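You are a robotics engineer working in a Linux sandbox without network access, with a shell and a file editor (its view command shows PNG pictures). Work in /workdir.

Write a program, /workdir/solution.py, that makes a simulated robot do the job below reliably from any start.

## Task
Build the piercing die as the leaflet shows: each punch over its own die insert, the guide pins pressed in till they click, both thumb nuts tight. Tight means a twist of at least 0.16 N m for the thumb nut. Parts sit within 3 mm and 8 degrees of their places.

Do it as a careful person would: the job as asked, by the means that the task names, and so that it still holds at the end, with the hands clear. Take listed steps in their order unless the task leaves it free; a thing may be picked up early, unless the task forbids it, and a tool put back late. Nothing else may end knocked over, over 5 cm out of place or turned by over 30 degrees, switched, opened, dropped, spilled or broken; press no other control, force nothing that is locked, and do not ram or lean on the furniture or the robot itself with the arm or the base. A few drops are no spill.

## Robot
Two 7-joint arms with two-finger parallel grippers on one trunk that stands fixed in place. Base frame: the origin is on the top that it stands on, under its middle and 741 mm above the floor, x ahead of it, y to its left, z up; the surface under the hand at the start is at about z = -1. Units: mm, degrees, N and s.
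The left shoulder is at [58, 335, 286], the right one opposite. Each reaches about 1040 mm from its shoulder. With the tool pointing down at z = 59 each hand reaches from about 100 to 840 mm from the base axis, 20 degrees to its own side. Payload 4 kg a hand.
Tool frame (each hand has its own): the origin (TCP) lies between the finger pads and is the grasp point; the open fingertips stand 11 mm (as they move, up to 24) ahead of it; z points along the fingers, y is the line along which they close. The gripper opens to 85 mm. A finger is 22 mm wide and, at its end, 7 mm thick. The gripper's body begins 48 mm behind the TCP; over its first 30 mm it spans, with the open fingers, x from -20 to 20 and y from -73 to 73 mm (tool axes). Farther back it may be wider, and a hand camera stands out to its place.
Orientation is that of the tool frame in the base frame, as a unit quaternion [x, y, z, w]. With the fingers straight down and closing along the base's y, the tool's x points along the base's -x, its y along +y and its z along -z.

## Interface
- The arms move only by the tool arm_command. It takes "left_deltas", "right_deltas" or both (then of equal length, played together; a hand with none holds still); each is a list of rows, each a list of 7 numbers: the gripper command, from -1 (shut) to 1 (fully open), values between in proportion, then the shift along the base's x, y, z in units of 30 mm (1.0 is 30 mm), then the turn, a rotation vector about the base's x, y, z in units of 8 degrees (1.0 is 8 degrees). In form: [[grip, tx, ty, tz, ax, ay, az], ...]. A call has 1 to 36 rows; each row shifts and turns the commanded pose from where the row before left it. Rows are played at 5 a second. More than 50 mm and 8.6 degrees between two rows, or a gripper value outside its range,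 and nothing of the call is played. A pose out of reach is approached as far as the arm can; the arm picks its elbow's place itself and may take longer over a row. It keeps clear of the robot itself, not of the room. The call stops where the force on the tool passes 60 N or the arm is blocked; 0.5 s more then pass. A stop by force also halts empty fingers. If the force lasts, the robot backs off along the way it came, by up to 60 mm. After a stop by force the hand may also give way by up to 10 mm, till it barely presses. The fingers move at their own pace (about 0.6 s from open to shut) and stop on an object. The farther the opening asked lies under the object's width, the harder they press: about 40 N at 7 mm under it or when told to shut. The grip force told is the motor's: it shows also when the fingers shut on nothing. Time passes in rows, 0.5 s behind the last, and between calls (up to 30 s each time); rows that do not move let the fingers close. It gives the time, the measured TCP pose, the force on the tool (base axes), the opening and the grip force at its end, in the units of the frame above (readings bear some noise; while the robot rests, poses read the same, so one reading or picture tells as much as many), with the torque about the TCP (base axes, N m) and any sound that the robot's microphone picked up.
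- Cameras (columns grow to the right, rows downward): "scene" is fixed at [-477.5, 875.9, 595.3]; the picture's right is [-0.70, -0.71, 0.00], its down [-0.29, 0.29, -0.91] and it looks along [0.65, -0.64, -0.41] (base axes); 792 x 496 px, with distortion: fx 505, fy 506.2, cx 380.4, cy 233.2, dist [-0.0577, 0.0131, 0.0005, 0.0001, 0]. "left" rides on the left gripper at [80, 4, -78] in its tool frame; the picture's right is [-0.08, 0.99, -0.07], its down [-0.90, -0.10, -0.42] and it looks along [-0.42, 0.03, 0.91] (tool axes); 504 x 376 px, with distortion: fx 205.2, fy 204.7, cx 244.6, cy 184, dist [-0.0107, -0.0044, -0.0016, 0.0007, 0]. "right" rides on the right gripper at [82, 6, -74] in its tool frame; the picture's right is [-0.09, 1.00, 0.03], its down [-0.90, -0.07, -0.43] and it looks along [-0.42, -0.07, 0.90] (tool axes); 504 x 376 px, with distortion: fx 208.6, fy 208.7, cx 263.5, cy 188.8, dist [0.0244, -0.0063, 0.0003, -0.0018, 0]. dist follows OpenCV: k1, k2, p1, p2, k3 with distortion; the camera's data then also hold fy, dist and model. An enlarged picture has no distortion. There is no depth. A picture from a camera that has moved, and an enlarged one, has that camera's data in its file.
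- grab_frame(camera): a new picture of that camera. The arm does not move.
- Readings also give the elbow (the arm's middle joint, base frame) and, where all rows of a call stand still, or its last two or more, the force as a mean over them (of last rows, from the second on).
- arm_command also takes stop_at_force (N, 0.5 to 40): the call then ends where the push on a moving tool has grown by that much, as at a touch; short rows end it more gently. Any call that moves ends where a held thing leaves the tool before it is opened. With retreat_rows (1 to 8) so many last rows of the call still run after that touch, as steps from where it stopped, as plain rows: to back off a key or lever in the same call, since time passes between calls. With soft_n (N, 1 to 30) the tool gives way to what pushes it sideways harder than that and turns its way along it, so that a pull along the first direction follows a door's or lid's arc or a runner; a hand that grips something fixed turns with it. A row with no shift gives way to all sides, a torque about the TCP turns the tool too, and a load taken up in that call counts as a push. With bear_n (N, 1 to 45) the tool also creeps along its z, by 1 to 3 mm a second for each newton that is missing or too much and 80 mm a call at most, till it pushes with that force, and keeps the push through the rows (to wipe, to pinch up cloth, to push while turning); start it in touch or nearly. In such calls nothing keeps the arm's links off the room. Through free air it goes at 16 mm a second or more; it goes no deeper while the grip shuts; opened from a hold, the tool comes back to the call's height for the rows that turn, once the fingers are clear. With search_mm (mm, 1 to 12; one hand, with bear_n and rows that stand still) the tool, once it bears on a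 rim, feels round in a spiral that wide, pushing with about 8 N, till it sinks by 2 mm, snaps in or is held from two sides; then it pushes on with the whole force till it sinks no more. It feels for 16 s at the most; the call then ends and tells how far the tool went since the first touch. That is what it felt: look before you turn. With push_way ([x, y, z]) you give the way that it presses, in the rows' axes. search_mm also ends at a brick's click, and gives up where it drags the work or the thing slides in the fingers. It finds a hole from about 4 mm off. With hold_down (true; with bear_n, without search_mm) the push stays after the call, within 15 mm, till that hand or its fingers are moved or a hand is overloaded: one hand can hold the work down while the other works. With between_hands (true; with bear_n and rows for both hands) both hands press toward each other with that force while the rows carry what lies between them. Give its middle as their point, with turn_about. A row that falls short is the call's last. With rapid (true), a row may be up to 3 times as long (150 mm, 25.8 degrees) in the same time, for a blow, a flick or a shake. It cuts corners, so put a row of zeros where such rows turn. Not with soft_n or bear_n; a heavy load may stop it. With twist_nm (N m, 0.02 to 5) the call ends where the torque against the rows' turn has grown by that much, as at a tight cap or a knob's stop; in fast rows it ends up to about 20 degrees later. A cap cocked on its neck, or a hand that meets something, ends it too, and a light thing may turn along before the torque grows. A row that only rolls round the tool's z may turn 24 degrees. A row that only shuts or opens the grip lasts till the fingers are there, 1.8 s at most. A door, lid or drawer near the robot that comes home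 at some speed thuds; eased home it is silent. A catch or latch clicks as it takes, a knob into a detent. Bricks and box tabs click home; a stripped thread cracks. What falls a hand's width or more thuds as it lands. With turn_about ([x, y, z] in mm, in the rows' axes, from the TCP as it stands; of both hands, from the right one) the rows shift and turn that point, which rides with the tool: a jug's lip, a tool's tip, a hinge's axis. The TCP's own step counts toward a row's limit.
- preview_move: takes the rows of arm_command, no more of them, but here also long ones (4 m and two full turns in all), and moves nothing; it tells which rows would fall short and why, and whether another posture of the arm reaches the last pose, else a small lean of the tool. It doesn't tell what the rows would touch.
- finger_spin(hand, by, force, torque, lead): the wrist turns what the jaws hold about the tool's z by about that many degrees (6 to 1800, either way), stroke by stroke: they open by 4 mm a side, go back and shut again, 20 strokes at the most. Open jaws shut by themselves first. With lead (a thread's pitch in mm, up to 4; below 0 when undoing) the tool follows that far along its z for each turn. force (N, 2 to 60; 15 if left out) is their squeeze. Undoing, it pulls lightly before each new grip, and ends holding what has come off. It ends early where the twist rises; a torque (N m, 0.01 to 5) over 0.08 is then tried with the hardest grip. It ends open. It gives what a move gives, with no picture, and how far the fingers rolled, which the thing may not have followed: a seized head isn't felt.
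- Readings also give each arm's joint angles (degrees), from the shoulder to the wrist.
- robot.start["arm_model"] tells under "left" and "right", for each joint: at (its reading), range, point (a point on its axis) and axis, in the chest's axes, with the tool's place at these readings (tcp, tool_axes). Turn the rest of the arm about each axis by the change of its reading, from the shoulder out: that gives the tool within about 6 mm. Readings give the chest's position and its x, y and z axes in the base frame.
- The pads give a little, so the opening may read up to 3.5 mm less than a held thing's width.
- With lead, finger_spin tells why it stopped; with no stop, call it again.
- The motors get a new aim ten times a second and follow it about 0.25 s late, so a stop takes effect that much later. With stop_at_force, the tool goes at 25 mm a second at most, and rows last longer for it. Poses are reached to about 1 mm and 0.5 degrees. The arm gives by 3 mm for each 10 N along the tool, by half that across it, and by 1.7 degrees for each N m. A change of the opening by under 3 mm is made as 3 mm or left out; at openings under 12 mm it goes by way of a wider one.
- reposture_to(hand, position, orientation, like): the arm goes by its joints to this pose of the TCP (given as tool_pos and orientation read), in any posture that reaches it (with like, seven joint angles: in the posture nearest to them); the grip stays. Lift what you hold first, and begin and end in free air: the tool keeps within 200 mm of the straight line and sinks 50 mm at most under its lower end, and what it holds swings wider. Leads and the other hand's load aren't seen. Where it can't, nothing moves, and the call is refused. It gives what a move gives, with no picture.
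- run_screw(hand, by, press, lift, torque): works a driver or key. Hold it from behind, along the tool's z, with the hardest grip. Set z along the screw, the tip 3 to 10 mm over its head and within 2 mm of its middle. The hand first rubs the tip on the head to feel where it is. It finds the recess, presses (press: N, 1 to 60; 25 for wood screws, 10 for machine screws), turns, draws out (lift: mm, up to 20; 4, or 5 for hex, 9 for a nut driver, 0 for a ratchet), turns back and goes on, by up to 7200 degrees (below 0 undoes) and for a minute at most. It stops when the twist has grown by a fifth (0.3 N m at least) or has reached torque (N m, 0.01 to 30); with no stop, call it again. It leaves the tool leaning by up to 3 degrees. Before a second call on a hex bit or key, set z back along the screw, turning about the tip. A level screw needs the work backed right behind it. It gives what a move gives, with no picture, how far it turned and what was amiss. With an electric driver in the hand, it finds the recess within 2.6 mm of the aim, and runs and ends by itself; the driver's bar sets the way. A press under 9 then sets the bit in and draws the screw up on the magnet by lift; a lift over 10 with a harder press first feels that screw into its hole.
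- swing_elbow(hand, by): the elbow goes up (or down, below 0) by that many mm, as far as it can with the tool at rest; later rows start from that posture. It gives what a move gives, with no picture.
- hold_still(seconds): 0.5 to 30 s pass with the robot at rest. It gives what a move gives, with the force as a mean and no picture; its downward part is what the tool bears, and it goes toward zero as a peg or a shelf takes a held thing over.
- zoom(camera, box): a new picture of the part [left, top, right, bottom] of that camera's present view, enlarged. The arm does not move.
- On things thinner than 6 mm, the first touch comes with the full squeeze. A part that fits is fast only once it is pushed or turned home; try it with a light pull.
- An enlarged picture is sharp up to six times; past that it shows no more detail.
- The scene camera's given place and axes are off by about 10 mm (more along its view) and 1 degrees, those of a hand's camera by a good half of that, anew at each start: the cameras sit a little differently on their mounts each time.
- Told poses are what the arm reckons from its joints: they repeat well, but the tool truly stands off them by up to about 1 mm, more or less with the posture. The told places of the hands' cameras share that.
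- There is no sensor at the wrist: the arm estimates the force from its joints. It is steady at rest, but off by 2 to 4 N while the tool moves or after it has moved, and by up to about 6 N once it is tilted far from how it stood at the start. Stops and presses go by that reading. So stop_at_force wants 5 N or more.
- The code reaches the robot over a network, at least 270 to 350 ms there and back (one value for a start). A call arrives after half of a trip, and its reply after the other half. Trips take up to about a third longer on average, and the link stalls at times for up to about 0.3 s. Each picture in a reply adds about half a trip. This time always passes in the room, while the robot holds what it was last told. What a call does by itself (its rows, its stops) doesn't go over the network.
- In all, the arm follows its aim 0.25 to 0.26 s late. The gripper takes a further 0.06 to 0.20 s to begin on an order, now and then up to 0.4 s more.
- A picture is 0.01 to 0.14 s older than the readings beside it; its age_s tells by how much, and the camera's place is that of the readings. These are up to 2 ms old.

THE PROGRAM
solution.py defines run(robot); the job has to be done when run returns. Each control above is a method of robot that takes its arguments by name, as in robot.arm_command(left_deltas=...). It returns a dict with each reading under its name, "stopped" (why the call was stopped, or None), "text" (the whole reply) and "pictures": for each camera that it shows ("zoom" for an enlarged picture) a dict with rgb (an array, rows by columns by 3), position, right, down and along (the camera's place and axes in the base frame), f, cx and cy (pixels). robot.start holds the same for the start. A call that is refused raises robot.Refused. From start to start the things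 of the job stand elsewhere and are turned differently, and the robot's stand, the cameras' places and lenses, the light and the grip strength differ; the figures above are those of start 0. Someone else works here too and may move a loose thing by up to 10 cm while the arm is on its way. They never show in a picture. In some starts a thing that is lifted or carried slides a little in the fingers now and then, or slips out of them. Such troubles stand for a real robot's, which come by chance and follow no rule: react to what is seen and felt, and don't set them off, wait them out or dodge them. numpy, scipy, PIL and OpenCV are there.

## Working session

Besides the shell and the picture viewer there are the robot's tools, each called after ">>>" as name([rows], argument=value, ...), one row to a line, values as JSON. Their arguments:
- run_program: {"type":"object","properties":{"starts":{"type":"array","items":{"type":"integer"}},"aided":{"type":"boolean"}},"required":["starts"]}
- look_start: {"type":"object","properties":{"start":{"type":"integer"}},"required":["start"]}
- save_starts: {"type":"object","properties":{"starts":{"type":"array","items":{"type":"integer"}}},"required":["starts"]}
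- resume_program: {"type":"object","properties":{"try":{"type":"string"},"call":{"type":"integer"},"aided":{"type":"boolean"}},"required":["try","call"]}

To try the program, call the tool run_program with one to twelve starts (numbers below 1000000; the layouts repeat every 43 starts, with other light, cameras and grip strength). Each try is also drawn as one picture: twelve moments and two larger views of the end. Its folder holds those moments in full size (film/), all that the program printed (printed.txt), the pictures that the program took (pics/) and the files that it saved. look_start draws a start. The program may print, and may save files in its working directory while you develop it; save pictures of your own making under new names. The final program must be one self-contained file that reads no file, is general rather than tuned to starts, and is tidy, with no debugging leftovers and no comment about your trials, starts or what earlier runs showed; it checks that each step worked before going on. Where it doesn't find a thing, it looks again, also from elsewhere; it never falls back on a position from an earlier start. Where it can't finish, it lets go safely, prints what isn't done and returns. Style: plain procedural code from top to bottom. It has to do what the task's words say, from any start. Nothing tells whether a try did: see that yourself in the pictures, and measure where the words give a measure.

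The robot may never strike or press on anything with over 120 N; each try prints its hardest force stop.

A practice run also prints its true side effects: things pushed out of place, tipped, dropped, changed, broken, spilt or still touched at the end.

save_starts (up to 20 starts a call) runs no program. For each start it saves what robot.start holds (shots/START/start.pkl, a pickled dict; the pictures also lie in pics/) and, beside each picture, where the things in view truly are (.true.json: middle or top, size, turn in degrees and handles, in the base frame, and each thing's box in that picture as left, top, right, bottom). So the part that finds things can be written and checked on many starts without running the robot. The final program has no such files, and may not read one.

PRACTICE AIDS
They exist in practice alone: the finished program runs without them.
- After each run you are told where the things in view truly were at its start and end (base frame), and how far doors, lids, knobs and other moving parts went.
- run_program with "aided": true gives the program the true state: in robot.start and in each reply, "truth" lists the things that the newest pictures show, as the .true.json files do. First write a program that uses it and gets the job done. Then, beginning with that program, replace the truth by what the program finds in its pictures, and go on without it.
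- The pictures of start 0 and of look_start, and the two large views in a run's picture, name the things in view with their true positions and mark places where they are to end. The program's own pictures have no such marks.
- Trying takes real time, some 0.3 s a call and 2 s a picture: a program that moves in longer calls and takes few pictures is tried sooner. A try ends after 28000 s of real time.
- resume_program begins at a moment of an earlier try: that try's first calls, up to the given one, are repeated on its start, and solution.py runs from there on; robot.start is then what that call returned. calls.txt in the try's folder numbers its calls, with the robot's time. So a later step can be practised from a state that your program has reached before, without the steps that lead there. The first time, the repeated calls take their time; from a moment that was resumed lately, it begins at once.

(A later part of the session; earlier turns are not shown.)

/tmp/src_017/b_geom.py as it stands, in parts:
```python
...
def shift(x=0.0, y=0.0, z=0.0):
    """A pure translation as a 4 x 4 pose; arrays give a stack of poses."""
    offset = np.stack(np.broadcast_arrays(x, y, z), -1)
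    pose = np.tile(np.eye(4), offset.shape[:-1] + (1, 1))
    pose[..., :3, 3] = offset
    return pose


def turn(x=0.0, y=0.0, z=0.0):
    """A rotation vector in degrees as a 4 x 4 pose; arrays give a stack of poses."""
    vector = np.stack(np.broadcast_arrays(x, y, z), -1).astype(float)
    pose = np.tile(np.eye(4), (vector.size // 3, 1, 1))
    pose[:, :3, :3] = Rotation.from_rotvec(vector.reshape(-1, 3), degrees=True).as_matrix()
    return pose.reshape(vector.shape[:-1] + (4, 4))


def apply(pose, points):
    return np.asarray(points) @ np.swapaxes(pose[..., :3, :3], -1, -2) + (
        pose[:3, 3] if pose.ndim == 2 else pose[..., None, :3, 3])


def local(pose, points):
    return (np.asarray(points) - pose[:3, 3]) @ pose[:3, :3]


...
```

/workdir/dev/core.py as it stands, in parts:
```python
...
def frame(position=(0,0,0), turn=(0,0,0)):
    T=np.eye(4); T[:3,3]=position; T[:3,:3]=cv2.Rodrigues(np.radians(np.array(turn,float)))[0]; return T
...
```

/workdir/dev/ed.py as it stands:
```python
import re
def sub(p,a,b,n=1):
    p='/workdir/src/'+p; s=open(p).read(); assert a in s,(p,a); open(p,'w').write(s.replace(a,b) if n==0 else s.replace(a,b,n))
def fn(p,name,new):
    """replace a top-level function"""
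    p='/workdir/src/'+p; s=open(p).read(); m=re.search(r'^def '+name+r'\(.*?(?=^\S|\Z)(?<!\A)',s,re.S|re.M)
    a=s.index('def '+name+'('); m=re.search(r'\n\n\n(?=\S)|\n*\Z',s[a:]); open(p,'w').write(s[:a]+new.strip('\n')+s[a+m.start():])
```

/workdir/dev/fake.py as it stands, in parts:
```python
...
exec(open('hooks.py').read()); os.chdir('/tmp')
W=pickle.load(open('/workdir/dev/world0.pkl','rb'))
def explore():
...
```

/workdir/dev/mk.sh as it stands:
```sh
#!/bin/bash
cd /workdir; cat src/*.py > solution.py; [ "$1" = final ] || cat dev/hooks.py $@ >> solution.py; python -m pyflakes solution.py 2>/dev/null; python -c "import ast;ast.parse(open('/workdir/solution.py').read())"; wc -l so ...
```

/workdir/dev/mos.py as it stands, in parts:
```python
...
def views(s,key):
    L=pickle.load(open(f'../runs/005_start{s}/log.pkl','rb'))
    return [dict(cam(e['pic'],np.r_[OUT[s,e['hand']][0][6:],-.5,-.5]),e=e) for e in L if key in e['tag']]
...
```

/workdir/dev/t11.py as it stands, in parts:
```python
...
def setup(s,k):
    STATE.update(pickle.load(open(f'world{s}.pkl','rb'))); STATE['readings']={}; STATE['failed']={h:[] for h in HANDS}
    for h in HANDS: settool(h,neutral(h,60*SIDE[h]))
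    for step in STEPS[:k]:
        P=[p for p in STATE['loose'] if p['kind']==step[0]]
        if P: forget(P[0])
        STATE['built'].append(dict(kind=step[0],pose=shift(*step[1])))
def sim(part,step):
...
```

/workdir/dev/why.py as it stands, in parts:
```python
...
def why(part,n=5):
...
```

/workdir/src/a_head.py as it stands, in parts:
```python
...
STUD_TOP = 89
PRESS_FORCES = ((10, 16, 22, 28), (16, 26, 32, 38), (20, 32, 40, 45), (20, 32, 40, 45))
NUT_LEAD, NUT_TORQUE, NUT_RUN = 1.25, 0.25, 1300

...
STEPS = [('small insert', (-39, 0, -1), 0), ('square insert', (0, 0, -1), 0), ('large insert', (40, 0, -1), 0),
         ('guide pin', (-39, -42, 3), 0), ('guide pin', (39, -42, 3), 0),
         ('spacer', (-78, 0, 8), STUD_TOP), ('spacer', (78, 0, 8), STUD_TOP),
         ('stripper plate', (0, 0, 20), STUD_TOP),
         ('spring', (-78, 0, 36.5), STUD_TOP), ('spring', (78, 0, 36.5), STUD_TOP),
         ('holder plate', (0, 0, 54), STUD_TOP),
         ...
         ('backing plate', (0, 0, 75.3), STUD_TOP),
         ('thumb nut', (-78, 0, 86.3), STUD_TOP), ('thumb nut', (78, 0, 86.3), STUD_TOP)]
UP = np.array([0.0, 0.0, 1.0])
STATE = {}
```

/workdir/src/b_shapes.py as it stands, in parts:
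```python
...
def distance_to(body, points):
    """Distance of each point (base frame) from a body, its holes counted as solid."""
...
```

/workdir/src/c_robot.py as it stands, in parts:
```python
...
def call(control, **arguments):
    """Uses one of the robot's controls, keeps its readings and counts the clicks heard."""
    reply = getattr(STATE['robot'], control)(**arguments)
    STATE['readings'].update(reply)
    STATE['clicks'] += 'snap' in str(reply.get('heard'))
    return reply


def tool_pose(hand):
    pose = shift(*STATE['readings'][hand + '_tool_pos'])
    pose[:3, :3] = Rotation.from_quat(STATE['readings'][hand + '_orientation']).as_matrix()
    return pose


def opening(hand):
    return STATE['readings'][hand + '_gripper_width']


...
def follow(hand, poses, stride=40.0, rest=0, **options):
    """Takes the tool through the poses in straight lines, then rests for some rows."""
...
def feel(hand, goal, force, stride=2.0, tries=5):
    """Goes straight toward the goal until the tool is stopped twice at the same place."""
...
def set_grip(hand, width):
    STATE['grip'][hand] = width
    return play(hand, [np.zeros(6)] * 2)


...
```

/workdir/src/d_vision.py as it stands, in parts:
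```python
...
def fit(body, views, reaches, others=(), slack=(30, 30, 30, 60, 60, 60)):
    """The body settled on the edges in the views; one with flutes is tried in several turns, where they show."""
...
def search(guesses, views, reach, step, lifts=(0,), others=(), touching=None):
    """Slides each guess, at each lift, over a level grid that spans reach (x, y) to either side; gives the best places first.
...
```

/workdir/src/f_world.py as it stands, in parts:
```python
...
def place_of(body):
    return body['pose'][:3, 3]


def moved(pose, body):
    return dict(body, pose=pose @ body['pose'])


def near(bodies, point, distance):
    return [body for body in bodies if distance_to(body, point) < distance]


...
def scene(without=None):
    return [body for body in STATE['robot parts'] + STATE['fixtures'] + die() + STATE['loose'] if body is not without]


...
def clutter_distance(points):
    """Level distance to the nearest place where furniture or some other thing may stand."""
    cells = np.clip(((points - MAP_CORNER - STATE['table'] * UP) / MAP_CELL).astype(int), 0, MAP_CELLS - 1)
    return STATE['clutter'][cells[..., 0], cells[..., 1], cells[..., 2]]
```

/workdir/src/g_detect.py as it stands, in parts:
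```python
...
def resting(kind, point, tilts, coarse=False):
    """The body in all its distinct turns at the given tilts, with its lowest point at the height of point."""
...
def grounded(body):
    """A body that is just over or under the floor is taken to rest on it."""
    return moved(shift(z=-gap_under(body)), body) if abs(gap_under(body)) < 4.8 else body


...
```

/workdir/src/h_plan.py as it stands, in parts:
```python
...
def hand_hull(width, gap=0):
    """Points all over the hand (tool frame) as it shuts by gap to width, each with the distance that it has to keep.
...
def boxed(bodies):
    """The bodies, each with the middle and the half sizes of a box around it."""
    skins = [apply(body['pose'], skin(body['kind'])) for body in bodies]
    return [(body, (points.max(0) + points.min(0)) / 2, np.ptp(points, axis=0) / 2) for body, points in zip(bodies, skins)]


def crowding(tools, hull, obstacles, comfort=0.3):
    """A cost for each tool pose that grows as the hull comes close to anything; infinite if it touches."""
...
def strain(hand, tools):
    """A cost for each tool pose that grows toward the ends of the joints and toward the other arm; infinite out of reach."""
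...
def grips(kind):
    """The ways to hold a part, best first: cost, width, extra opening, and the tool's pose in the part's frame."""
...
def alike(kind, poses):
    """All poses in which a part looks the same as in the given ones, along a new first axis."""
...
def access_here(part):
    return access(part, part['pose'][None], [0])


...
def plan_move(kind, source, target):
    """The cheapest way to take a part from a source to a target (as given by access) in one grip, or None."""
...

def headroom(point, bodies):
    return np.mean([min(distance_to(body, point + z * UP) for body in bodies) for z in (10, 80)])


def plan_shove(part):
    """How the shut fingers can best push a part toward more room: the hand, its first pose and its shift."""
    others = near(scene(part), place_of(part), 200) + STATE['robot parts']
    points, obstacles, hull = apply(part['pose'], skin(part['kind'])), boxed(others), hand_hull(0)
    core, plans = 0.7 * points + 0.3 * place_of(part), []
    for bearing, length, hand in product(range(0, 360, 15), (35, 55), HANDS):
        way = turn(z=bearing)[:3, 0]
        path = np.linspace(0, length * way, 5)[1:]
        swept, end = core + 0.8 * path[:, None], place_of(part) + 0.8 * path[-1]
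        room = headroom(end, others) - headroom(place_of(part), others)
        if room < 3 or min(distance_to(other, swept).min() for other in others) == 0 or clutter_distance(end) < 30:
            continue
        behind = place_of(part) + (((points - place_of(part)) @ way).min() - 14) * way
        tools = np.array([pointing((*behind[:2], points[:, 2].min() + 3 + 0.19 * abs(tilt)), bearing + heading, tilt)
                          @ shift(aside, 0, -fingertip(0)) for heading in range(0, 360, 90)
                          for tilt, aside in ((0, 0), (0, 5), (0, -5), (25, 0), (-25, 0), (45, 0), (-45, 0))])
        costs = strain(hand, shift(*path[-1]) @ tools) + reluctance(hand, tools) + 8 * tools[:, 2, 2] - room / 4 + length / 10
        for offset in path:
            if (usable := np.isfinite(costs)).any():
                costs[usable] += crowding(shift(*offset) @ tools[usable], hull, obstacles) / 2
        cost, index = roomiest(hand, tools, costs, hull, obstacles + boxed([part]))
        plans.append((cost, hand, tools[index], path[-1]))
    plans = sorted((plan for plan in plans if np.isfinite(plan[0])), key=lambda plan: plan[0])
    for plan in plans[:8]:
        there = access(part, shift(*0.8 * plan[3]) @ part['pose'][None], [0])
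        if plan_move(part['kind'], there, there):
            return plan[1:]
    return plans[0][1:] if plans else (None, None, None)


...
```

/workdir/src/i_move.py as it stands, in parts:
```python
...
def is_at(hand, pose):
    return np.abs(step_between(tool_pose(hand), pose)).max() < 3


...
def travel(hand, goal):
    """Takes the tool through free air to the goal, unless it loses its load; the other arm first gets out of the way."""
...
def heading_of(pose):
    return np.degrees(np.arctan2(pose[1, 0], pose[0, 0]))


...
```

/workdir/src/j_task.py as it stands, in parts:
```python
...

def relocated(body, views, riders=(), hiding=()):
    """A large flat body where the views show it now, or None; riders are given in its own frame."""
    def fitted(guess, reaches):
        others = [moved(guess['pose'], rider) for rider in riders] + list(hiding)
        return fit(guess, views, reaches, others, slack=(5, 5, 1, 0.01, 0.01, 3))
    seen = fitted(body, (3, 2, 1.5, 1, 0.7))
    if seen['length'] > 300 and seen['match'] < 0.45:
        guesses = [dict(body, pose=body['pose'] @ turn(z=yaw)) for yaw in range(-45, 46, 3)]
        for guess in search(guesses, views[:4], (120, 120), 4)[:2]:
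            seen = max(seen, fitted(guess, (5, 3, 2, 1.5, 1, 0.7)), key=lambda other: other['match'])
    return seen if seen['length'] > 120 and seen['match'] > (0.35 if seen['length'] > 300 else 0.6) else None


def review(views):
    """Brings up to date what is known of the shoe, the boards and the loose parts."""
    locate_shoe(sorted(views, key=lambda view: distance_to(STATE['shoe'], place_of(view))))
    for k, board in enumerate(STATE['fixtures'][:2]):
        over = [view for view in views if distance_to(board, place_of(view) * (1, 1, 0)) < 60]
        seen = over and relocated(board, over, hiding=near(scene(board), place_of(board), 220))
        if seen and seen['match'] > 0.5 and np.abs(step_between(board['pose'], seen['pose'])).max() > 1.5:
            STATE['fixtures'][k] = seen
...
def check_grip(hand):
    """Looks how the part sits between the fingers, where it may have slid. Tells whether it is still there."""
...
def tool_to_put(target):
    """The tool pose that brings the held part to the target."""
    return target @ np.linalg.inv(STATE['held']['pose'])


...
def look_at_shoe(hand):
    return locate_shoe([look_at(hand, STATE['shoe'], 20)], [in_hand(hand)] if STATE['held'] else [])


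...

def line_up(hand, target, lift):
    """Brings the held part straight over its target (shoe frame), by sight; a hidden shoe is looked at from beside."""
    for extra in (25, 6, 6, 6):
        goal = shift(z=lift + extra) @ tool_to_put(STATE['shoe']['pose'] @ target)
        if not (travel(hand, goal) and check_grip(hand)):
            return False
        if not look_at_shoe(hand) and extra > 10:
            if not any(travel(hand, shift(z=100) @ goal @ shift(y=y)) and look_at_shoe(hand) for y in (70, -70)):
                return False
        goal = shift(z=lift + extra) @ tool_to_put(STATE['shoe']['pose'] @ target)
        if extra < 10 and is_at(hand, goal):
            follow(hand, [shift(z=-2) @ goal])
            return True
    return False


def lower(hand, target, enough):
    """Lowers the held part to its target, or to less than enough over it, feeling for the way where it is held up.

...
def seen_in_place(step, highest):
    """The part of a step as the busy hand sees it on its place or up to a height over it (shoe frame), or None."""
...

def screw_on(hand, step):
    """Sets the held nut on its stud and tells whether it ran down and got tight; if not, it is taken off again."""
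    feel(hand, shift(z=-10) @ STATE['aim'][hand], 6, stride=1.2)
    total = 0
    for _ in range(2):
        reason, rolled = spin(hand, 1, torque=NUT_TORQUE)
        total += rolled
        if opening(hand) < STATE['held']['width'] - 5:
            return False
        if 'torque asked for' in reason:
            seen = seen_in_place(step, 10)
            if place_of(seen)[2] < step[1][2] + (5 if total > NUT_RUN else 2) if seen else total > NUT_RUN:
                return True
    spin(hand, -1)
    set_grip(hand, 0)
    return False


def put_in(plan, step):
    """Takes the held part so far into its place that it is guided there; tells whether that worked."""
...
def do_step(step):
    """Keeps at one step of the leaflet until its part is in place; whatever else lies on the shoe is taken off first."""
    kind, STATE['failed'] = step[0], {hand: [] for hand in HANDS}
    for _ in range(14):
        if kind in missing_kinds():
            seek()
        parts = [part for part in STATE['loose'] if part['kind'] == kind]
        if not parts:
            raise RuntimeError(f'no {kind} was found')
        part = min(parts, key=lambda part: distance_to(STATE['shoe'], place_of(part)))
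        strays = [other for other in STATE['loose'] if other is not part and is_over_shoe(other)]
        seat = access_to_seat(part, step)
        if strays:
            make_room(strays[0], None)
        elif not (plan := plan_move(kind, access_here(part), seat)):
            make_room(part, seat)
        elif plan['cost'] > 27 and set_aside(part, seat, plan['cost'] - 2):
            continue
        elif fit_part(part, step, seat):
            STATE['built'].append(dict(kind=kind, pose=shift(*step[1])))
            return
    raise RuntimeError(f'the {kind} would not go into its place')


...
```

```bash
cd /workdir/dev; cat > /tmp/e4.py <<'EOF'
exec(open('/workdir/dev/ed.py').read())
fn('j_task.py','relocated','''
def relocated(body, views, riders=(), hiding=()):
    """A large flat body where the views show it now, or None; riders are given in its own frame.

    It takes plenty of evidence to believe that the body has been moved far.
    """
    def fitted(guess, reaches):
        others = [moved(guess['pose'], rider) for rider in riders] + list(hiding)
        return fit(guess, views, reaches, others, slack=(5, 5, 1, 0.01, 0.01, 3))
    seen = fitted(body, (3, 2, 1.5, 1, 0.7))
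    for x, y in product((-2, 2), repeat=2):
        seen = max(seen, fitted(moved(shift(x, y), body), (2, 1.5, 1, 0.7)), key=lambda other: other['match'])
    if seen['length'] > 300 and seen['match'] < 0.45:
        guesses = [dict(body, pose=body['pose'] @ turn(z=yaw)) for yaw in range(-45, 46, 3)]
        for guess in search(guesses, views[:4], (120, 120), 4)[:2]:
            far = fitted(guess, (5, 3, 2, 1.5, 1, 0.7))
            if far['match'] > seen['match'] and far['match'] * far['length'] > 420:
                seen = far
    return seen if seen['length'] > 120 and seen['match'] > (0.4 if seen['length'] > 300 else 0.6) else None
''')
fn('j_task.py','spin','''
def spin(hand, by, calls, **options):
    """Turns the nut between the fingers, in so many calls at most; gives the reason for a stop and the degrees rolled."""
    rolled = 0
    for _ in range(calls):
        reply = call('finger_spin', hand=hand, by=by, lead=NUT_LEAD * by / abs(by), **options)
        STATE['aim'][hand], STATE['grip'][hand] = tool_pose(hand), opening(hand)
        rolled += abs(reply.get('fingers rolled', 0))
        if reply['stopped']:
            break
    return reply['stopped'] or '', rolled
''')
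fn('j_task.py','screw_on','''
def screw_on(hand, step):
    """Sets the held nut on its stud and tells whether it ran down and got tight; if not, it is taken off again."""
    feel(hand, shift(z=-10) @ STATE['aim'][hand], 6, stride=1.2)
    total = 0
    for _ in range(2):
        reason, rolled = spin(hand, 1800, 5, torque=NUT_SNUG)
        total += rolled
        if opening(hand) < STATE['held']['width'] - 5:
            return False
        if 'torque asked for' in reason:
            spin(hand, 90, 2, torque=NUT_FIRM)
            seen = seen_in_place(step, 10)
            if place_of(seen)[2] < step[1][2] + (4 if total > NUT_RUN else 2) if seen else total > NUT_RUN:
                return True
    spin(hand, -1800, 5)
    set_grip(hand, 0)
    return False
''')
sub('a_head.py','NUT_LEAD, NUT_TORQUE, NUT_RUN = 1.25, 0.25, 1300','NUT_LEAD, NUT_RUN = 1.25, 1300\nNUT_SNUG, NUT_FIRM = 0.25, 0.4')
sub('a_head.py',"('thumb nut', (-78, 0, 86.3), STUD_TOP), ('thumb nut', (78, 0, 86.3), STUD_TOP)","('thumb nut', (-78, 0, 87), STUD_TOP), ('thumb nut', (78, 0, 87), STUD_TOP)")
sub('j_task.py','''    for _ in range(14):
        if kind in missing''','''    for attempt in range(14):
        if kind in missing''')
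sub('j_task.py',"elif plan['cost'] > 27 and set_aside","elif plan['cost'] > 27 and attempt < 6 and set_aside")
fn('j_task.py','line_up','''
def line_up(hand, target, lift):
    """Brings the held part straight over its target (shoe frame), by sight; a hidden shoe is looked at from beside."""
    sighted = False
    for extra in (25, 6, 6, 6):
        goal = shift(z=lift + extra) @ tool_to_put(STATE['shoe']['pose'] @ target)
        if not (travel(hand, goal) and check_grip(hand)):
            return False
        sighted = look_at_shoe(hand) or sighted or any(
            travel(hand, shift(z=100) @ goal @ shift(y=y)) and look_at_shoe(hand) for y in (70, -70))
        if not sighted:
            return False
        goal = shift(z=lift + extra) @ tool_to_put(STATE['shoe']['pose'] @ target)
        if extra < 10 and is_at(hand, goal):
            follow(hand, [shift(z=-2) @ goal])
            return True
    return False
''')
EOF
python /tmp/e4.py; cat > /tmp/v.py <<'EOF'
import re,glob,numpy as np
M=[]
for f in glob.glob('/workdir/runs/018*/log.txt'):
    for l in open(f):
        if 'locate_shoe' in l:
            m=re.search(r'-> (\w+) <shoe .* m(\S+)/(\d+)>',l); M.append((float(m[2]),int(m[3]),m[1],f[18:26],l.split()[0]))
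print(len(M),sorted(M)[:14],[m for m in M if m[2]=='False'])
EOF
python /tmp/v.py; cat > /tmp/w.py <<'EOF'
from t11 import *
for s in (107,100,2,19):
    setup(s,14)
    for p in [p for p in STATE['loose'] if p['kind']=='collar']:
        p['pose']=grounded(p)['pose']; print(s,place_of(p),sim(p,STEPS[14]))
for k,X in ((17,(88,0)),(3,(75,0)),(14,(70,10))):
    setup(107,k); p=[p for p in STATE['loose'] if p['kind']==STEPS[k][0]][0]; STATE['loose']=[p]; p['pose']=resting(p['kind'],np.r_[X,STATE['table']],[90*(k==3)],True)[0]['pose']; print(p['kind'],X,sim(p,STEPS[k]))
EOF
cp /tmp/w.py w_.py; timeout 550 python w_.py
```

```text
395 [(0.46, 512, 'True', 'start1/l', '466'), (0.47, 875, 'True', 'start1/l', '881'), (0.5, 436, 'True', 'start9/l', '689'), (0.5, 483, 'True', 'start1/l', '474'), (0.52, 686, 'True', 'start9/l', '739'), (0.54, 425, 'True', 'start9/l', '683'), (0.56, 1697, 'True', 'start7/l', '426'), (0.57, 399, 'True', 'start1/l', '575'), (0.57, 432, 'True', 'start9/l', '680'), (0.57, 1112, 'True', 'start9/l', '541'), (0.57, 1170, 'True', 'start9/l', '566'), (0.57, 1668, 'True', 'start7/l', '429'), (0.58, 839, 'True', 'start3/l', '336'), (0.58, 1435, 'True', 'start7/l', '514')] [(0.74, 1581, 'False', 'start18/', '523'), (0.76, 1221, 'False', 'start18/', '652'), (0.79, 701, 'False', 'start18/', '928'), (0.66, 890, 'False', 'start3/l', '395'), (0.62, 156, 'False', 'start9/l', '734')]
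107 [244.83 -36.48  12.52] l c3 b0/0 g12 0s
107 [90.48 -7.65  1.39] l c10 b38/38 g12 5s
100 [  84.88 -202.9     4.52] r c11 b38/38 g12 5s
100 [ 73.38 -52.18   4.52] l c10 b38/38 g12 6s
2 [ 116.42 -201.72    0.15] r c11 b38/38 g12 5s
2 [ 72.27 -53.42   0.15] l c12 b38/38 g5 6s
19 [ 104.65 -247.59    2.15] r c11 b38/38 g12 6s
19 [131.68  -7.11   2.15] l c8 b25/25 g12 4s
thumb nut (88, 0) via t0 +0 r c8 b38/38 g12 > l c2 b0/0 g12 18s
guide pin (75, 0) via t90 +0 r c21 b38/38 g12 > l c18 b52/38 g12 12s
collar (70, 10) SHOVE [ 9.06 33.81  0.  ] > r c15 b38/38 g12 19s
```

```bash
cd /workdir/dev; timeout 550 python fake.py 2>&1 | tail -3 | cut -c1-300; tail -2 /tmp/log.txt; ./mk.sh
```

```text
False
[('l', array([214., 729., 400.]), 0), ('l', array([434., 729., 400.]), 0), ('l', array([434., 529., 400.]), 0), ('l', array([214., 529., 400.]), 0), ('l', array([202., 333., 400.]), -75), ('l', array([434., 329., 400.]), 0), ('l', array([434., 129., 400.]), 0), ('l', array([206., 129., 400.]), -45),
Stopped: no guide pin was found. Not fitted: guide pin, guide pin, spacer, spacer, stripper plate, spring, spring, holder plate, small punch, square punch, large punch, collar, collar, backing plate, thumb nut, thumb nut
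 529  757.3 travel right [235.0 -633.1 330.0 t180.0 h-60.0] -> True  
 529  757.3 END cpu 62 MB 257 built 3
1922 solution.py
```

```bash
grep -A22 "do_step (guide pin" /tmp/log.txt | grep -v "travel.*True" | cut -c1-200 | head -24
```

```text
 186  291.6 > do_step (guide pin (-39 -42 3) 0)
 186  291.6  > set_aside <guide pin [460.7 504.7 16.7 t90.0 h23.7] m0.68/396> fn
 186  291.6   access_to_spot <guide pin [460.7 504.7 16.7 t90.0 h23.7] m0.68/396> fn inf -> None  cpu15
 186  291.6  < set_aside -> False  cpu15
 186  291.6  > shove <guide pin [460.7 504.7 16.7 t90.0 h23.7] m0.68/396>
 186  291.6   plan_shove <guide pin [460.7 504.7 16.7 t90.0 h23.7] m0.68/396> -> (None None None)  
 186  291.6  < shove -> False  
 186  291.6  > seek 
 187  292.9     . arm {} [264.0, 243.6, 139.0] F [0, 0, 0] M 0 w 8.0 
 188  298.9     . rep {} [458.6, 574.7, 226.1] F [0, 0, 0] M 0 w 8.0 
 196  309.1     . rep {} [358.6, 504.7, 226.1] F [0, 0, 0] M 0 w 8.0 
 204  319.3     . rep {} [458.6, 434.7, 226.1] F [0, 0, 0] M 0 w 8.0 
 211  323.5   locate_shoe (v197 v205 v189) -> True <shoe [285.4 268.9 20.0 t0.3 h-136.2] m0.80/999> 
 211  323.5   find_parts (v189 v197 v205) (guide pin guide pin spring spring) (280.7 284.7) (640.7 724.7) -> () missing ['guide pin', 'guide pin', 'spring', 'spring']
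      <stripper plate [324.1 -130.3 21.5 t0.0 h-78.1] m0.75/4030>
      <backing plate [484.5 -119.1 21.6 t0.0 h75.9] m0.81/2302>
      <holder plate [394.1 -127.9 22.6 t0.0 h100.1] m0.71/4035>
      <spacer [216.7 547.9 17.2 t0.0 h0.0] m0.59/721>
      <spacer [105.5 620.4 7.0 t0.0 h0.0] m0.67/394>
      <thumb nut [253.1 -210.7 16.4 t0.0 h0.3] m0.79/733>
```

```bash
cd /workdir/dev; grep -h "shove" ../runs/018_start0/log.txt | cut -c1-200; sed -i 's/if room < 3 or min/if room < -2 or min/' ../src/h_plan.py; cat > w_.py <<'EOF'
from t11 import *
for s in (100,0):
    setup(s,3)
    for p in [p for p in STATE['loose'] if p['kind']=='guide pin']:
        print(s,place_of(p),local(STATE['fixtures'][0]['pose'],place_of(p)),sim(p,STEPS[3]))
EOF
timeout 550 python w_.py
```

```text
 323  540.3  > shove <guide pin [461.6 503.9 16.2 t90.0 h23.6] m0.65/600>
 323  540.3   plan_shove <guide pin [461.6 503.9 16.2 t90.0 h23.6] m0.65/600> -> (left [462.6 536.4 37.9 t135.0 h30.0] [ 17.5 -30.3   0. ])  
 332  584.2  < shove -> True  
 357  602.1  > shove <guide pin [467.4 479.4 16.2 t90.0 h8.5] m0.57/447>
 357  602.1   plan_shove <guide pin [467.4 479.4 16.2 t90.0 h8.5] m0.57/447> -> (left [449.7 458.8 36.4 t180.0 h150.0] [17.5 30.3  0. ])  
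 365  653.0  < shove -> True  cpu1
100 [427.69 622.17  16.26] [121.37  47.25   7.01] via t90 +0 l c6 b0/0 g12 > r c23 b52/38 g12 14s
100 [461.71 503.91  16.26] [146.84 -73.13   7.01] SHOVE [ 0. 35.  0.] > via t90 +0 l c7 b0/0 g12 > l c20 b52/38 g12 36s
0 [426.61 622.66  16.61] [121.04  46.64   7.03] via t90 +0 l c5 b0/0 g12 > l c24 b38/52 g12 13s
0 [460.68 504.69  16.74] [146.56 -73.46   7.01] SHOVE None 19s
```

```bash
cd /workdir/dev; cat > w_.py <<'EOF'
from t11 import *
from why import why
setup(0,3)
p=[p for p in STATE['loose'] if p['kind']=='guide pin'][1]
print([(b['kind'],place_of(b).round(),distance_to(b,place_of(p)).round()) for b in near(scene(p),place_of(p),90)],clutter_distance(place_of(p)), heading_of(STATE['fixtures'][0]['pose'])); why(p)
others = near(scene(p), place_of(p), 200)
print([round(headroom(place_of(p)+28*turn(z=b)[:3,0],others)-headroom(place_of(p),others)) for b in range(0,360,15)])
EOF
timeout 550 python w_.py
```

```text
[('parts board', array([309., 567.,   9.]), np.float64(7.0)), ('leaflet', array([485., 237.,   5.]), np.float64(59.0)), ('leaflet foot', array([485., 237.,  -1.]), np.float64(60.0))] 311.8147659301758 4.1124466496232515
0.0 left 9.2 26 0 parts board (np.float64(-11.0), np.float64(-22.0), np.float64(24.0)) 0
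0.0 left 9.8 26 0 parts board (np.float64(-11.0), np.float64(-22.0), np.float64(24.0)) 0
2.4 left 9.8 26 45 parts board (np.float64(2.0), np.float64(-19.0), np.float64(24.0)) 0
3.1 left 8.6 26 0 parts board (np.float64(-11.0), np.float64(20.0), np.float64(24.0)) 0
3.5 left 8.8 26 45 parts board (np.float64(-2.0), np.float64(-16.0), np.float64(24.0)) 0
[-4, 0, 3, 6, 6, 5, 3, 0, -2, -3, -3, -3, -3, -3, -3, -2, -3, -5, -6, -9, -11, -11, -10, -7]
```

View /workdir/start0/pics/000_left.png

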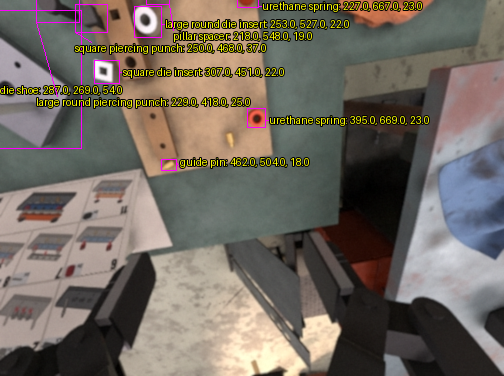

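```bash
cd /workdir/dev; cat > w_.py <<'EOF'
from t11 import *
setup(0,3)
p=[p for p in STATE['loose'] if p['kind']=='guide pin'][1]
print(np.linalg.inv(STATE['fixtures'][0]['pose'])@p['pose'])
here=access_here(p); print(plan_move('guide pin',here,here))
poses=alike('guide pin',p['pose'][None]).reshape(-1,4,4); obs=boxed(near(scene(p),place_of(p),150))
for c,w,gap,g in grips('guide pin'):
    if w>20 and 9.1<c<9.3:
        T=poses@g; T=T[T[:,2,2]<-.99]; H=hand_hull(w,gap); print(c,gap,strain('left',T),crowding(T,H,obs),crowding(T,H[:16],obs), [distance_to(b,apply(T[0],H[:,:3])).min().round(1) for b,_,_ in obs])
EOF
timeout 550 python w_.py
```

```text
[[ -0.    -0.94  -0.33 146.56]
 [  0.    -0.33   0.94 -73.46]
 [ -1.     0.     0.     7.01]
 [  0.     0.     0.     1.  ]]
None
9.25 5 [inf] [inf] [0.32] [np.float64(1.0), np.float64(3.7), np.float64(34.2), np.float64(79.6)]
9.25 5 [inf] [inf] [inf] [np.float64(0.0), np.float64(11.0), np.float64(29.9), np.float64(80.2)]
9.25 5 [0.32] [inf] [inf] [np.float64(0.0), np.float64(11.0), np.float64(29.9), np.float64(80.2)]
9.25 5 [0.24] [inf] [0.32] [np.float64(1.0), np.float64(3.7), np.float64(34.2), np.float64(79.6)]
```

```bash
cd /workdir/dev; cat > /tmp/e5.py <<'EOF'
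exec(open('/workdir/dev/ed.py').read())
sub('h_plan.py','''def headroom(point, bodies):
    return np.mean([min(distance_to(body, point + z * UP) for body in bodies) for z in (10, 80)])


''','')
sub('h_plan.py','''        room = headroom(end, others) - headroom(place_of(part), others)
        if room < -2 or min(distance_to(other, swept).min() for other in others) == 0 or clutter_distance(end) < 30:
            continue
''','''        toward_robot = any(distance_to(body, end) < min(60, distance_to(body, place_of(part))) for body in STATE['robot parts'])
        if toward_robot or min(distance_to(other, swept).min() for other in others) == 0 or clutter_distance(end) < 30:
            continue
        room = np.mean([min(distance_to(other, end + z * UP) for other in others) for z in (10, 80)])
''')
EOF
python /tmp/e5.py;  timeout 550 python fake.py 2>&1 | tail -1 | cut -c1-300; tail -1 /tmp/log.txt; ./mk.sh
```

```text
Stopped: no guide pin was found. Not fitted: guide pin, guide pin, spacer, spacer, stripper plate, spring, spring, holder plate, small punch, square punch, large punch, collar, collar, backing plate, thumb nut, thumb nut
 563  819.6 END cpu 80 MB 235 built 3
1919 solution.py
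```

```bash
cd /workdir/dev; sed -i 's/world0.pkl/world109.pkl/' fake.py; timeout 550 python fake.py 2>&1 | tail -1 | cut -c1-300; tail -1 /tmp/log.txt
```

```text
The die is built.
 750 1280.9 END cpu 95 MB 205 built 19
```

>>> run_program(starts=[0,7,2,4,5,6], aided=true)

```text
start 0: the program ran to its end; ended at 2173 s after 932 calls; force stops 0; side effects: none; picture: runs/021_start0/film.png
truly, at the start (base frame, mm): die shoe middle [287.0, 269.0, 54.0], turned -136.0 degrees; small round die insert middle [178.0, 593.0, 22.0], turned -71.0 degrees; small round piercing punch middle [117.0, 425.0, 25.0], turned -39.0 degrees; square die insert middle [307.0, 451.0, 22.0], turned -19.0 degrees; square piercing punch middle [250.0, 468.0, 37.0], turned -82.0 degrees; large round die insert middle [253.0, 527.0, 22.0], turned 126.0 degrees; large round piercing punch middle [229.0, 418.0, 25.0], turned 126.0 degrees; pillar spacer middle [106.0, 620.0, 7.0], turned -87.0 degrees; urethane spring middle [227.0, 667.0, 23.0], turned -71.0 degrees; pillar spacer middle [218.0, 548.0, 19.0], turned -80.0 degrees; urethane spring middle [395.0, 669.0, 23.0], turned 13.0 degrees; stripper plate middle [325.0, -131.0, 23.0], turned -78.0 degrees; punch holder plate middle [395.0, -128.0, 24.0], turned 100.0 degrees; backing plate middle [485.0, -119.0, 23.0], turned 76.0 degrees; guide pin middle [462.0, 504.0, 18.0], turned -132.0 degrees; thumb nut middle [254.0, -211.0, 18.0], turned -50.0 degrees
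truly, at the end (base frame, mm): die shoe middle [287.0, 269.0, 54.0], turned -136.0 degrees; small round die insert middle [315.0, 296.0, 20.0], turned 145.0 degrees; small round piercing punch middle [315.0, 296.0, 65.0], turned -177.0 degrees; square die insert middle [287.0, 269.0, 20.0], turned -136.0 degrees; square piercing punch middle [287.0, 269.0, 65.0], turned -47.0 degrees; large round die insert middle [258.0, 241.0, 20.0], turned 42.0 degrees; large round piercing punch middle [258.0, 241.0, 65.0], turned 77.0 degrees; pillar spacer middle [230.0, 215.0, 29.0], turned -87.0 degrees; urethane spring middle [231.0, 215.0, 57.0], turned -134.0 degrees; pillar collar middle [343.0, 322.0, 86.0], turned 95.0 degrees; pillar spacer middle [343.0, 323.0, 29.0], turned -160.0 degrees; urethane spring middle [343.0, 323.0, 57.0], turned 23.0 degrees; stripper plate middle [286.0, 269.0, 41.0], turned -136.0 degrees; punch holder plate middle [287.0, 269.0, 75.0], turned -137.0 degrees; backing plate middle [287.0, 268.0, 96.0], turned -136.0 degrees; guide pin middle [286.0, 326.0, 24.0], turned -106.0 degrees
The die is built.

start 7: the program ran to its end; ended at 1775 s after 792 calls; force stops 0; side effects: none; picture: runs/021_start7/film.png
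truly, at the start (base frame, mm): die shoe middle [271.0, 142.0, 51.0], turned -153.0 degrees; small round die insert middle [108.0, 420.0, 7.0], turned 36.0 degrees; small round piercing punch middle [149.0, 656.0, 34.0], turned 23.0 degrees; square die insert middle [244.0, 558.0, 19.0], turned 101.0 degrees; square piercing punch middle [256.0, 480.0, 34.0], turned 169.0 degrees; large round die insert middle [303.0, 417.0, 7.0], turned 59.0 degrees; large round piercing punch middle [290.0, 568.0, 34.0], turned -102.0 degrees; pillar spacer middle [153.0, 607.0, 16.0], turned 162.0 degrees; urethane spring middle [188.0, 672.0, 20.0], turned 108.0 degrees; pillar collar middle [244.0, -36.0, 14.0], turned 29.0 degrees; pillar spacer middle [102.0, 561.0, 4.0], turned -3.0 degrees; urethane spring middle [427.0, 707.0, 20.0], turned -66.0 degrees; pillar collar middle [90.0, -7.0, 2.0], turned 41.0 degrees; stripper plate middle [392.0, -106.0, 20.0], turned -93.0 degrees; punch holder plate middle [491.0, -77.0, 21.0], turned 98.0 degrees; backing plate middle [330.0, -126.0, 20.0], turned -89.0 degrees
truly, at the end (base frame, mm): die shoe middle [271.0, 142.0, 51.0], turned -153.0 degrees; small round die insert middle [306.0, 160.0, 17.0], turned -130.0 degrees; small round piercing punch middle [306.0, 160.0, 62.0], turned 52.0 degrees; square die insert middle [271.0, 142.0, 17.0], turned 27.0 degrees; square piercing punch middle [272.0, 143.0, 62.0], turned 117.0 degrees; large round die insert middle [236.0, 124.0, 17.0], turned 41.0 degrees; large round piercing punch middle [236.0, 125.0, 62.0], turned -104.0 degrees; pillar spacer middle [201.0, 108.0, 26.0], turned -160.0 degrees; urethane spring middle [340.0, 178.0, 54.0], turned 105.0 degrees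; pillar spacer middle [341.0, 177.0, 26.0], turned -144.0 degrees; urethane spring middle [202.0, 107.0, 54.0], turned -40.0 degrees; pillar collar middle [202.0, 107.0, 83.0], turned 24.0 degrees; stripper plate middle [271.0, 143.0, 38.0], turned -153.0 degrees; punch holder plate middle [271.0, 143.0, 72.0], turned -153.0 degrees; backing plate middle [271.0, 142.0, 93.0], turned 27.0 degrees; thumb nut middle [201.0, 107.0, 105.0], turned -54.0 degrees
The die is built.

start 2: the program ran to its end; ended at 1798 s after 781 calls; force stops 1, the hardest at 70 N; side effects: none; picture: runs/021_start2/film.png
truly, at the start (base frame, mm): die shoe middle [356.0, 162.0, 49.0], turned -91.0 degrees; small round die insert middle [182.0, 631.0, 5.0], turned -91.0 degrees; small round piercing punch middle [188.0, 453.0, 21.0], turned 89.0 degrees; square die insert middle [443.0, 644.0, 17.0], turned -130.0 degrees; square piercing punch middle [258.0, 506.0, 33.0], turned -171.0 degrees; large round die insert middle [220.0, -96.0, 17.0], turned -115.0 degrees; large round piercing punch middle [353.0, 391.0, 4.0], turned -171.0 degrees; pillar spacer middle [500.0, 545.0, 14.0], turned 29.0 degrees; urethane spring middle [249.0, 584.0, 19.0], turned -143.0 degrees; pillar collar middle [116.0, -202.0, 1.0], turned -46.0 degrees; pillar spacer middle [362.0, 525.0, 14.0], turned 130.0 degrees; urethane spring middle [237.0, 630.0, 19.0], turned -69.0 degrees; pillar collar middle [72.0, -53.0, 1.0], turned 113.0 degrees; stripper plate middle [477.0, -138.0, 18.0], turned 94.0 degrees; punch holder plate middle [291.0, -128.0, 19.0], turned -113.0 degrees; backing plate middle [394.0, -145.0, 18.0], turned -85.0 degrees
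truly, at the end (base frame, mm): die shoe middle [363.0, 201.0, 49.0], turned -92.0 degrees; square die insert middle [364.0, 201.0, 15.0], turned 178.0 degrees; square piercing punch middle [363.0, 201.0, 61.0], turned 88.0 degrees; large round piercing punch middle [362.0, 160.0, 61.0], turned -155.0 degrees; pillar spacer middle [361.0, 123.0, 24.0], turned -26.0 degrees; urethane spring middle [366.0, 279.0, 53.0], turned -142.0 degrees; pillar spacer middle [366.0, 279.0, 24.0], turned 92.0 degrees; urethane spring middle [361.0, 123.0, 53.0], turned -84.0 degrees; pillar collar middle [366.0, 279.0, 82.0], turned 108.0 degrees; stripper plate middle [364.0, 201.0, 36.0], turned -92.0 degrees; punch holder plate middle [363.0, 201.0, 70.0], turned -92.0 degrees; backing plate middle [363.0, 201.0, 92.0], turned -92.0 degrees; guide pin middle [323.0, 241.0, 19.0], turned -132.0 degrees; thumb nut middle [366.0, 279.0, 104.0], turned 25.0 degrees; guide pin middle [320.0, 164.0, 19.0], turned 39.0 degrees; thumb nut middle [361.0, 123.0, 104.0], turned 76.0 degrees
The die is built.

start 4: the program ran to its end; ended at 1599 s after 1042 calls; force stops 0; side effects: none; picture: runs/021_start4/film.png
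truly, at the start (base frame, mm): die shoe middle [377.0, 149.0, 55.0], turned 101.0 degrees; small round die insert middle [194.0, 613.0, 11.0], turned -67.0 degrees; small round piercing punch middle [206.0, 515.0, 26.0], turned 130.0 degrees; square die insert middle [289.0, 360.0, 11.0], turned 34.0 degrees; square piercing punch middle [310.0, 411.0, 38.0], turned 156.0 degrees; large round die insert middle [386.0, 490.0, 23.0], turned 42.0 degrees; large round piercing punch middle [355.0, 418.0, 38.0], turned -143.0 degrees; pillar spacer middle [451.0, 627.0, 20.0], turned 50.0 degrees; urethane spring middle [335.0, 524.0, 24.0], turned 94.0 degrees; pillar collar middle [112.0, -50.0, 6.0], turned -176.0 degrees; pillar spacer middle [200.0, 472.0, 8.0], turned -17.0 degrees; urethane spring middle [426.0, 554.0, 24.0], turned -136.0 degrees; pillar collar middle [124.0, -210.0, 6.0], turned 125.0 degrees; stripper plate middle [270.0, -135.0, 24.0], turned -107.0 degrees; punch holder plate middle [360.0, -183.0, 25.0], turned 81.0 degrees; backing plate middle [437.0, -184.0, 24.0], turned 78.0 degrees
truly, at the end (base frame, mm): die shoe middle [377.0, 149.0, 55.0], turned 101.0 degrees; square die insert middle [377.0, 149.0, 21.0], turned 11.0 degrees; square piercing punch middle [310.0, 411.0, 38.0], turned 156.0 degrees; large round die insert middle [370.0, 188.0, 21.0], turned -69.0 degrees; large round piercing punch middle [355.0, 418.0, 38.0], turned -143.0 degrees; pillar spacer middle [363.0, 226.0, 30.0], turned 63.0 degrees; urethane spring middle [392.0, 73.0, 58.0], turned 90.0 degrees; pillar collar middle [112.0, -50.0, 6.0], turned -176.0 degrees; pillar spacer middle [391.0, 73.0, 30.0], turned -149.0 degrees; urethane spring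 middle [363.0, 226.0, 58.0], turned -145.0 degrees; pillar collar middle [124.0, -210.0, 6.0], turned 125.0 degrees; stripper plate middle [377.0, 149.0, 42.0], turned 101.0 degrees; punch holder plate middle [377.0, 150.0, 76.0], turned 101.0 degrees; backing plate middle [437.0, -184.0, 24.0], turned 78.0 degrees; guide pin middle [411.0, 195.0, 25.0], turned -54.0 degrees; thumb nut middle [198.0, -140.0, 19.0], turned -66.0 degrees
Stopped: no small punch was found. Not fitted: small punch, square punch, large punch, collar, collar, backing plate, thumb nut, thumb nut

start 5: the program ran to its end; ended at 1739 s after 876 calls; force stops 0; side effects: none; picture: runs/021_start5/film.png
truly, at the start (base frame, mm): die shoe middle [355.0, 228.0, 49.0], turned -62.0 degrees; small round die insert middle [246.0, 634.0, 5.0], turned 97.0 degrees; small round piercing punch middle [323.0, 591.0, 32.0], turned -126.0 degrees; square die insert middle [531.0, 560.0, 17.0], turned 157.0 degrees; square piercing punch middle [389.0, 393.0, 20.0], turned 48.0 degrees; large round die insert middle [216.0, -136.0, 17.0], turned 48.0 degrees; large round piercing punch middle [375.0, 429.0, 32.0], turned -66.0 degrees; pillar spacer middle [207.0, 536.0, 2.0], turned 45.0 degrees; urethane spring middle [283.0, 434.0, 18.0], turned 14.0 degrees; pillar collar middle [231.0, -43.0, 12.0], turned 67.0 degrees; pillar spacer middle [398.0, 501.0, 14.0], turned 142.0 degrees; urethane spring middle [471.0, 411.0, 18.0], turned -130.0 degrees; stripper plate middle [466.0, -184.0, 18.0], turned -108.0 degrees; punch holder plate middle [311.0, -139.0, 19.0], turned -106.0 degrees; backing plate middle [388.0, -182.0, 18.0], turned 68.0 degrees; guide pin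 middle [574.0, 537.0, 13.0], turned -102.0 degrees
truly, at the end (base frame, mm): die shoe middle [355.0, 228.0, 49.0], turned -62.0 degrees; small round die insert middle [337.0, 262.0, 15.0], turned 64.0 degrees; small round piercing punch middle [336.0, 262.0, 60.0], turned 176.0 degrees; square die insert middle [355.0, 227.0, 15.0], turned 118.0 degrees; square piercing punch middle [355.0, 227.0, 60.0], turned 28.0 degrees; large round piercing punch middle [374.0, 192.0, 60.0], turned -61.0 degrees; pillar spacer middle [392.0, 159.0, 24.0], turned -54.0 degrees; urethane spring middle [318.0, 296.0, 52.0], turned -69.0 degrees; pillar collar middle [318.0, 296.0, 81.0], turned 53.0 degrees; pillar spacer middle [318.0, 296.0, 24.0], turned 50.0 degrees; urethane spring middle [392.0, 159.0, 52.0], turned -176.0 degrees; stripper plate middle [355.0, 227.0, 36.0], turned -61.0 degrees; punch holder plate middle [354.0, 227.0, 70.0], turned -62.0 degrees; backing plate middle [355.0, 227.0, 91.0], turned 119.0 degrees; guide pin middle [299.0, 242.0, 19.0], turned -20.0 degrees; thumb nut middle [392.0, 159.0, 103.0], turned -139.0 degrees
The die is built.

start 6: the program ran to its end; ended at 2033 s after 912 calls; force stops 0; side effects: none; picture: runs/021_start6/film.png
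truly, at the start (base frame, mm): die shoe middle [277.0, 50.0, 45.0], turned 177.0 degrees; small round die insert middle [295.0, 597.0, 13.0], turned -99.0 degrees; small round piercing punch middle [243.0, 377.0, 17.0], turned 24.0 degrees; square die insert middle [521.0, 481.0, 13.0], turned 55.0 degrees; square piercing punch middle [387.0, 483.0, 29.0], turned 24.0 degrees; large round die insert middle [333.0, 370.0, 1.0], turned -51.0 degrees; large round piercing punch middle [386.0, 362.0, 17.0], turned 106.0 degrees; pillar spacer middle [242.0, 431.0, 10.0], turned 48.0 degrees; urethane spring middle [450.0, 607.0, 15.0], turned 11.0 degrees; pillar collar middle [231.0, -120.0, 9.0], turned -113.0 degrees; pillar spacer middle [198.0, 615.0, -2.0], turned -166.0 degrees; urethane spring middle [328.0, 547.0, 15.0], turned -101.0 degrees; stripper plate middle [290.0, -195.0, 14.0], turned 75.0 degrees; punch holder plate middle [467.0, -218.0, 15.0], turned 98.0 degrees; backing plate middle [401.0, -215.0, 14.0], turned 88.0 degrees; guide pin middle [569.0, 610.0, 9.0], turned -173.0 degrees
truly, at the end (base frame, mm): die shoe middle [277.0, 50.0, 45.0], turned 177.0 degrees; small round die insert middle [317.0, 48.0, 11.0], turned -151.0 degrees; small round piercing punch middle [316.0, 48.0, 57.0], turned -38.0 degrees; square die insert middle [277.0, 50.0, 11.0], turned -3.0 degrees; square piercing punch middle [277.0, 50.0, 57.0], turned -3.0 degrees; large round die insert middle [238.0, 52.0, 11.0], turned -100.0 degrees; large round piercing punch middle [238.0, 52.0, 57.0], turned 100.0 degrees; pillar spacer middle [355.0, 46.0, 20.0], turned -24.0 degrees; urethane spring middle [200.0, 54.0, 49.0], turned 33.0 degrees; pillar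 collar middle [355.0, 46.0, 78.0], turned -116.0 degrees; pillar spacer middle [199.0, 55.0, 20.0], turned -161.0 degrees; urethane spring middle [355.0, 46.0, 49.0], turned -115.0 degrees; stripper plate middle [277.0, 50.0, 32.0], turned 177.0 degrees; punch holder plate middle [278.0, 50.0, 66.0], turned 177.0 degrees; backing plate middle [277.0, 50.0, 88.0], turned 177.0 degrees; guide pin middle [240.0, 94.0, 15.0], turned 31.0 degrees
The die is built.
```

```bash
cd /workdir; cat > dev/an.py <<'EOF'
"""one line per run: what went amiss"""
import sys,re,glob
for d in sorted(sum((glob.glob(f'/workdir/runs/{a}') for a in sys.argv[1:]),[])):
    out=[]; step=''; last=''
    for l in open(d+'/log.txt'):
        if not l[:4].strip().isdigit():
            if 'Error' in l: out.append(l.strip())
            continue
        n=l.split()[0]; e=None
        if '> do_step' in l: step=re.search(r'\(([a-z ]+) \(',l)[1]; continue
        if 'left the tool' in l: e='SLIP'
        elif 'thud' in l: e='thud'
        elif re.search(r'stopped in row|stopped:|blocked|exceed',l) and 'changed by as much' not in l and 'torque asked' not in l and 'sank' not in l: e='STOP('+l.split(' w ')[1][5:75].strip()+')'
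        elif 'REFUSED' in l: e='refused'
        elif m:=re.search(r'> (seek|shove|set_aside)',l): e=m[1]
        elif m:=re.search(r' (travel|recheck|check_grip|line_up|screw_on|calibrate) .*-> False',l): e='no_'+m[1]
        elif re.search(r'seen_in_place .*-> None',l): e='unseen'
        elif 'locate_shoe' in l and '-> False' in l and l.count(' v')==0: e='no_shoe'
        elif '< fit_part -> False' in l: e='retry'
        elif 'END' in l: out.append('| '+' '.join(l.split()[2:]))
        if e: out.append(('| '+step+': ' if step!=last else '')+e+'@'+n); last=step
    print(d.split('/')[-1],*out)
EOF
python dev/an.py '021*'
```

```text
021_start0 seek@145 | guide pin: set_aside@285 shove@285 seek@294 set_aside@319 shove@319 seek@326 set_aside@351 shove@351 seek@358 set_aside@383 set_aside@447 | thumb nut: set_aside@830 set_aside@880 | END cpu 237 MB 209 built 19
021_start2 seek@146 | guide pin: set_aside@305 | large punch: retry@580 set_aside@580 | thumb nut: no_travel@748 retry@748 | END cpu 153 MB 210 built 19
021_start4 seek@146 | guide pin: set_aside@275 set_aside@340 | small punch: SLIP@575 no_travel@575 no_line_up@575 retry@577 seek@577 | END cpu 175 MB 246 built 11
021_start5 seek@145 | guide pin: set_aside@333 | spacer: SLIP@430 retry@432 seek@432 | small punch: SLIP@596 no_travel@596 no_line_up@596 retry@598 seek@598 | collar: SLIP@706 no_travel@706 no_line_up@706 retry@708 seek@708 | END cpu 105 MB 205 built 19
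021_start6 seek@146 | small insert: no_recheck@151 retry@151 seek@151 | guide pin: set_aside@327 retry@412 set_aside@412 | spacer: SLIP@489 no_travel@489 no_line_up@489 retry@491 seek@491 | thumb nut: set_aside@854 | END cpu 155 MB 210 built 19
021_start7 seek@145 | guide pin: set_aside@253 refused@287 set_aside@319 | holder plate: SLIP@534 no_travel@534 no_line_up@534 retry@536 seek@536 | END cpu 145 MB 206 built 19
```

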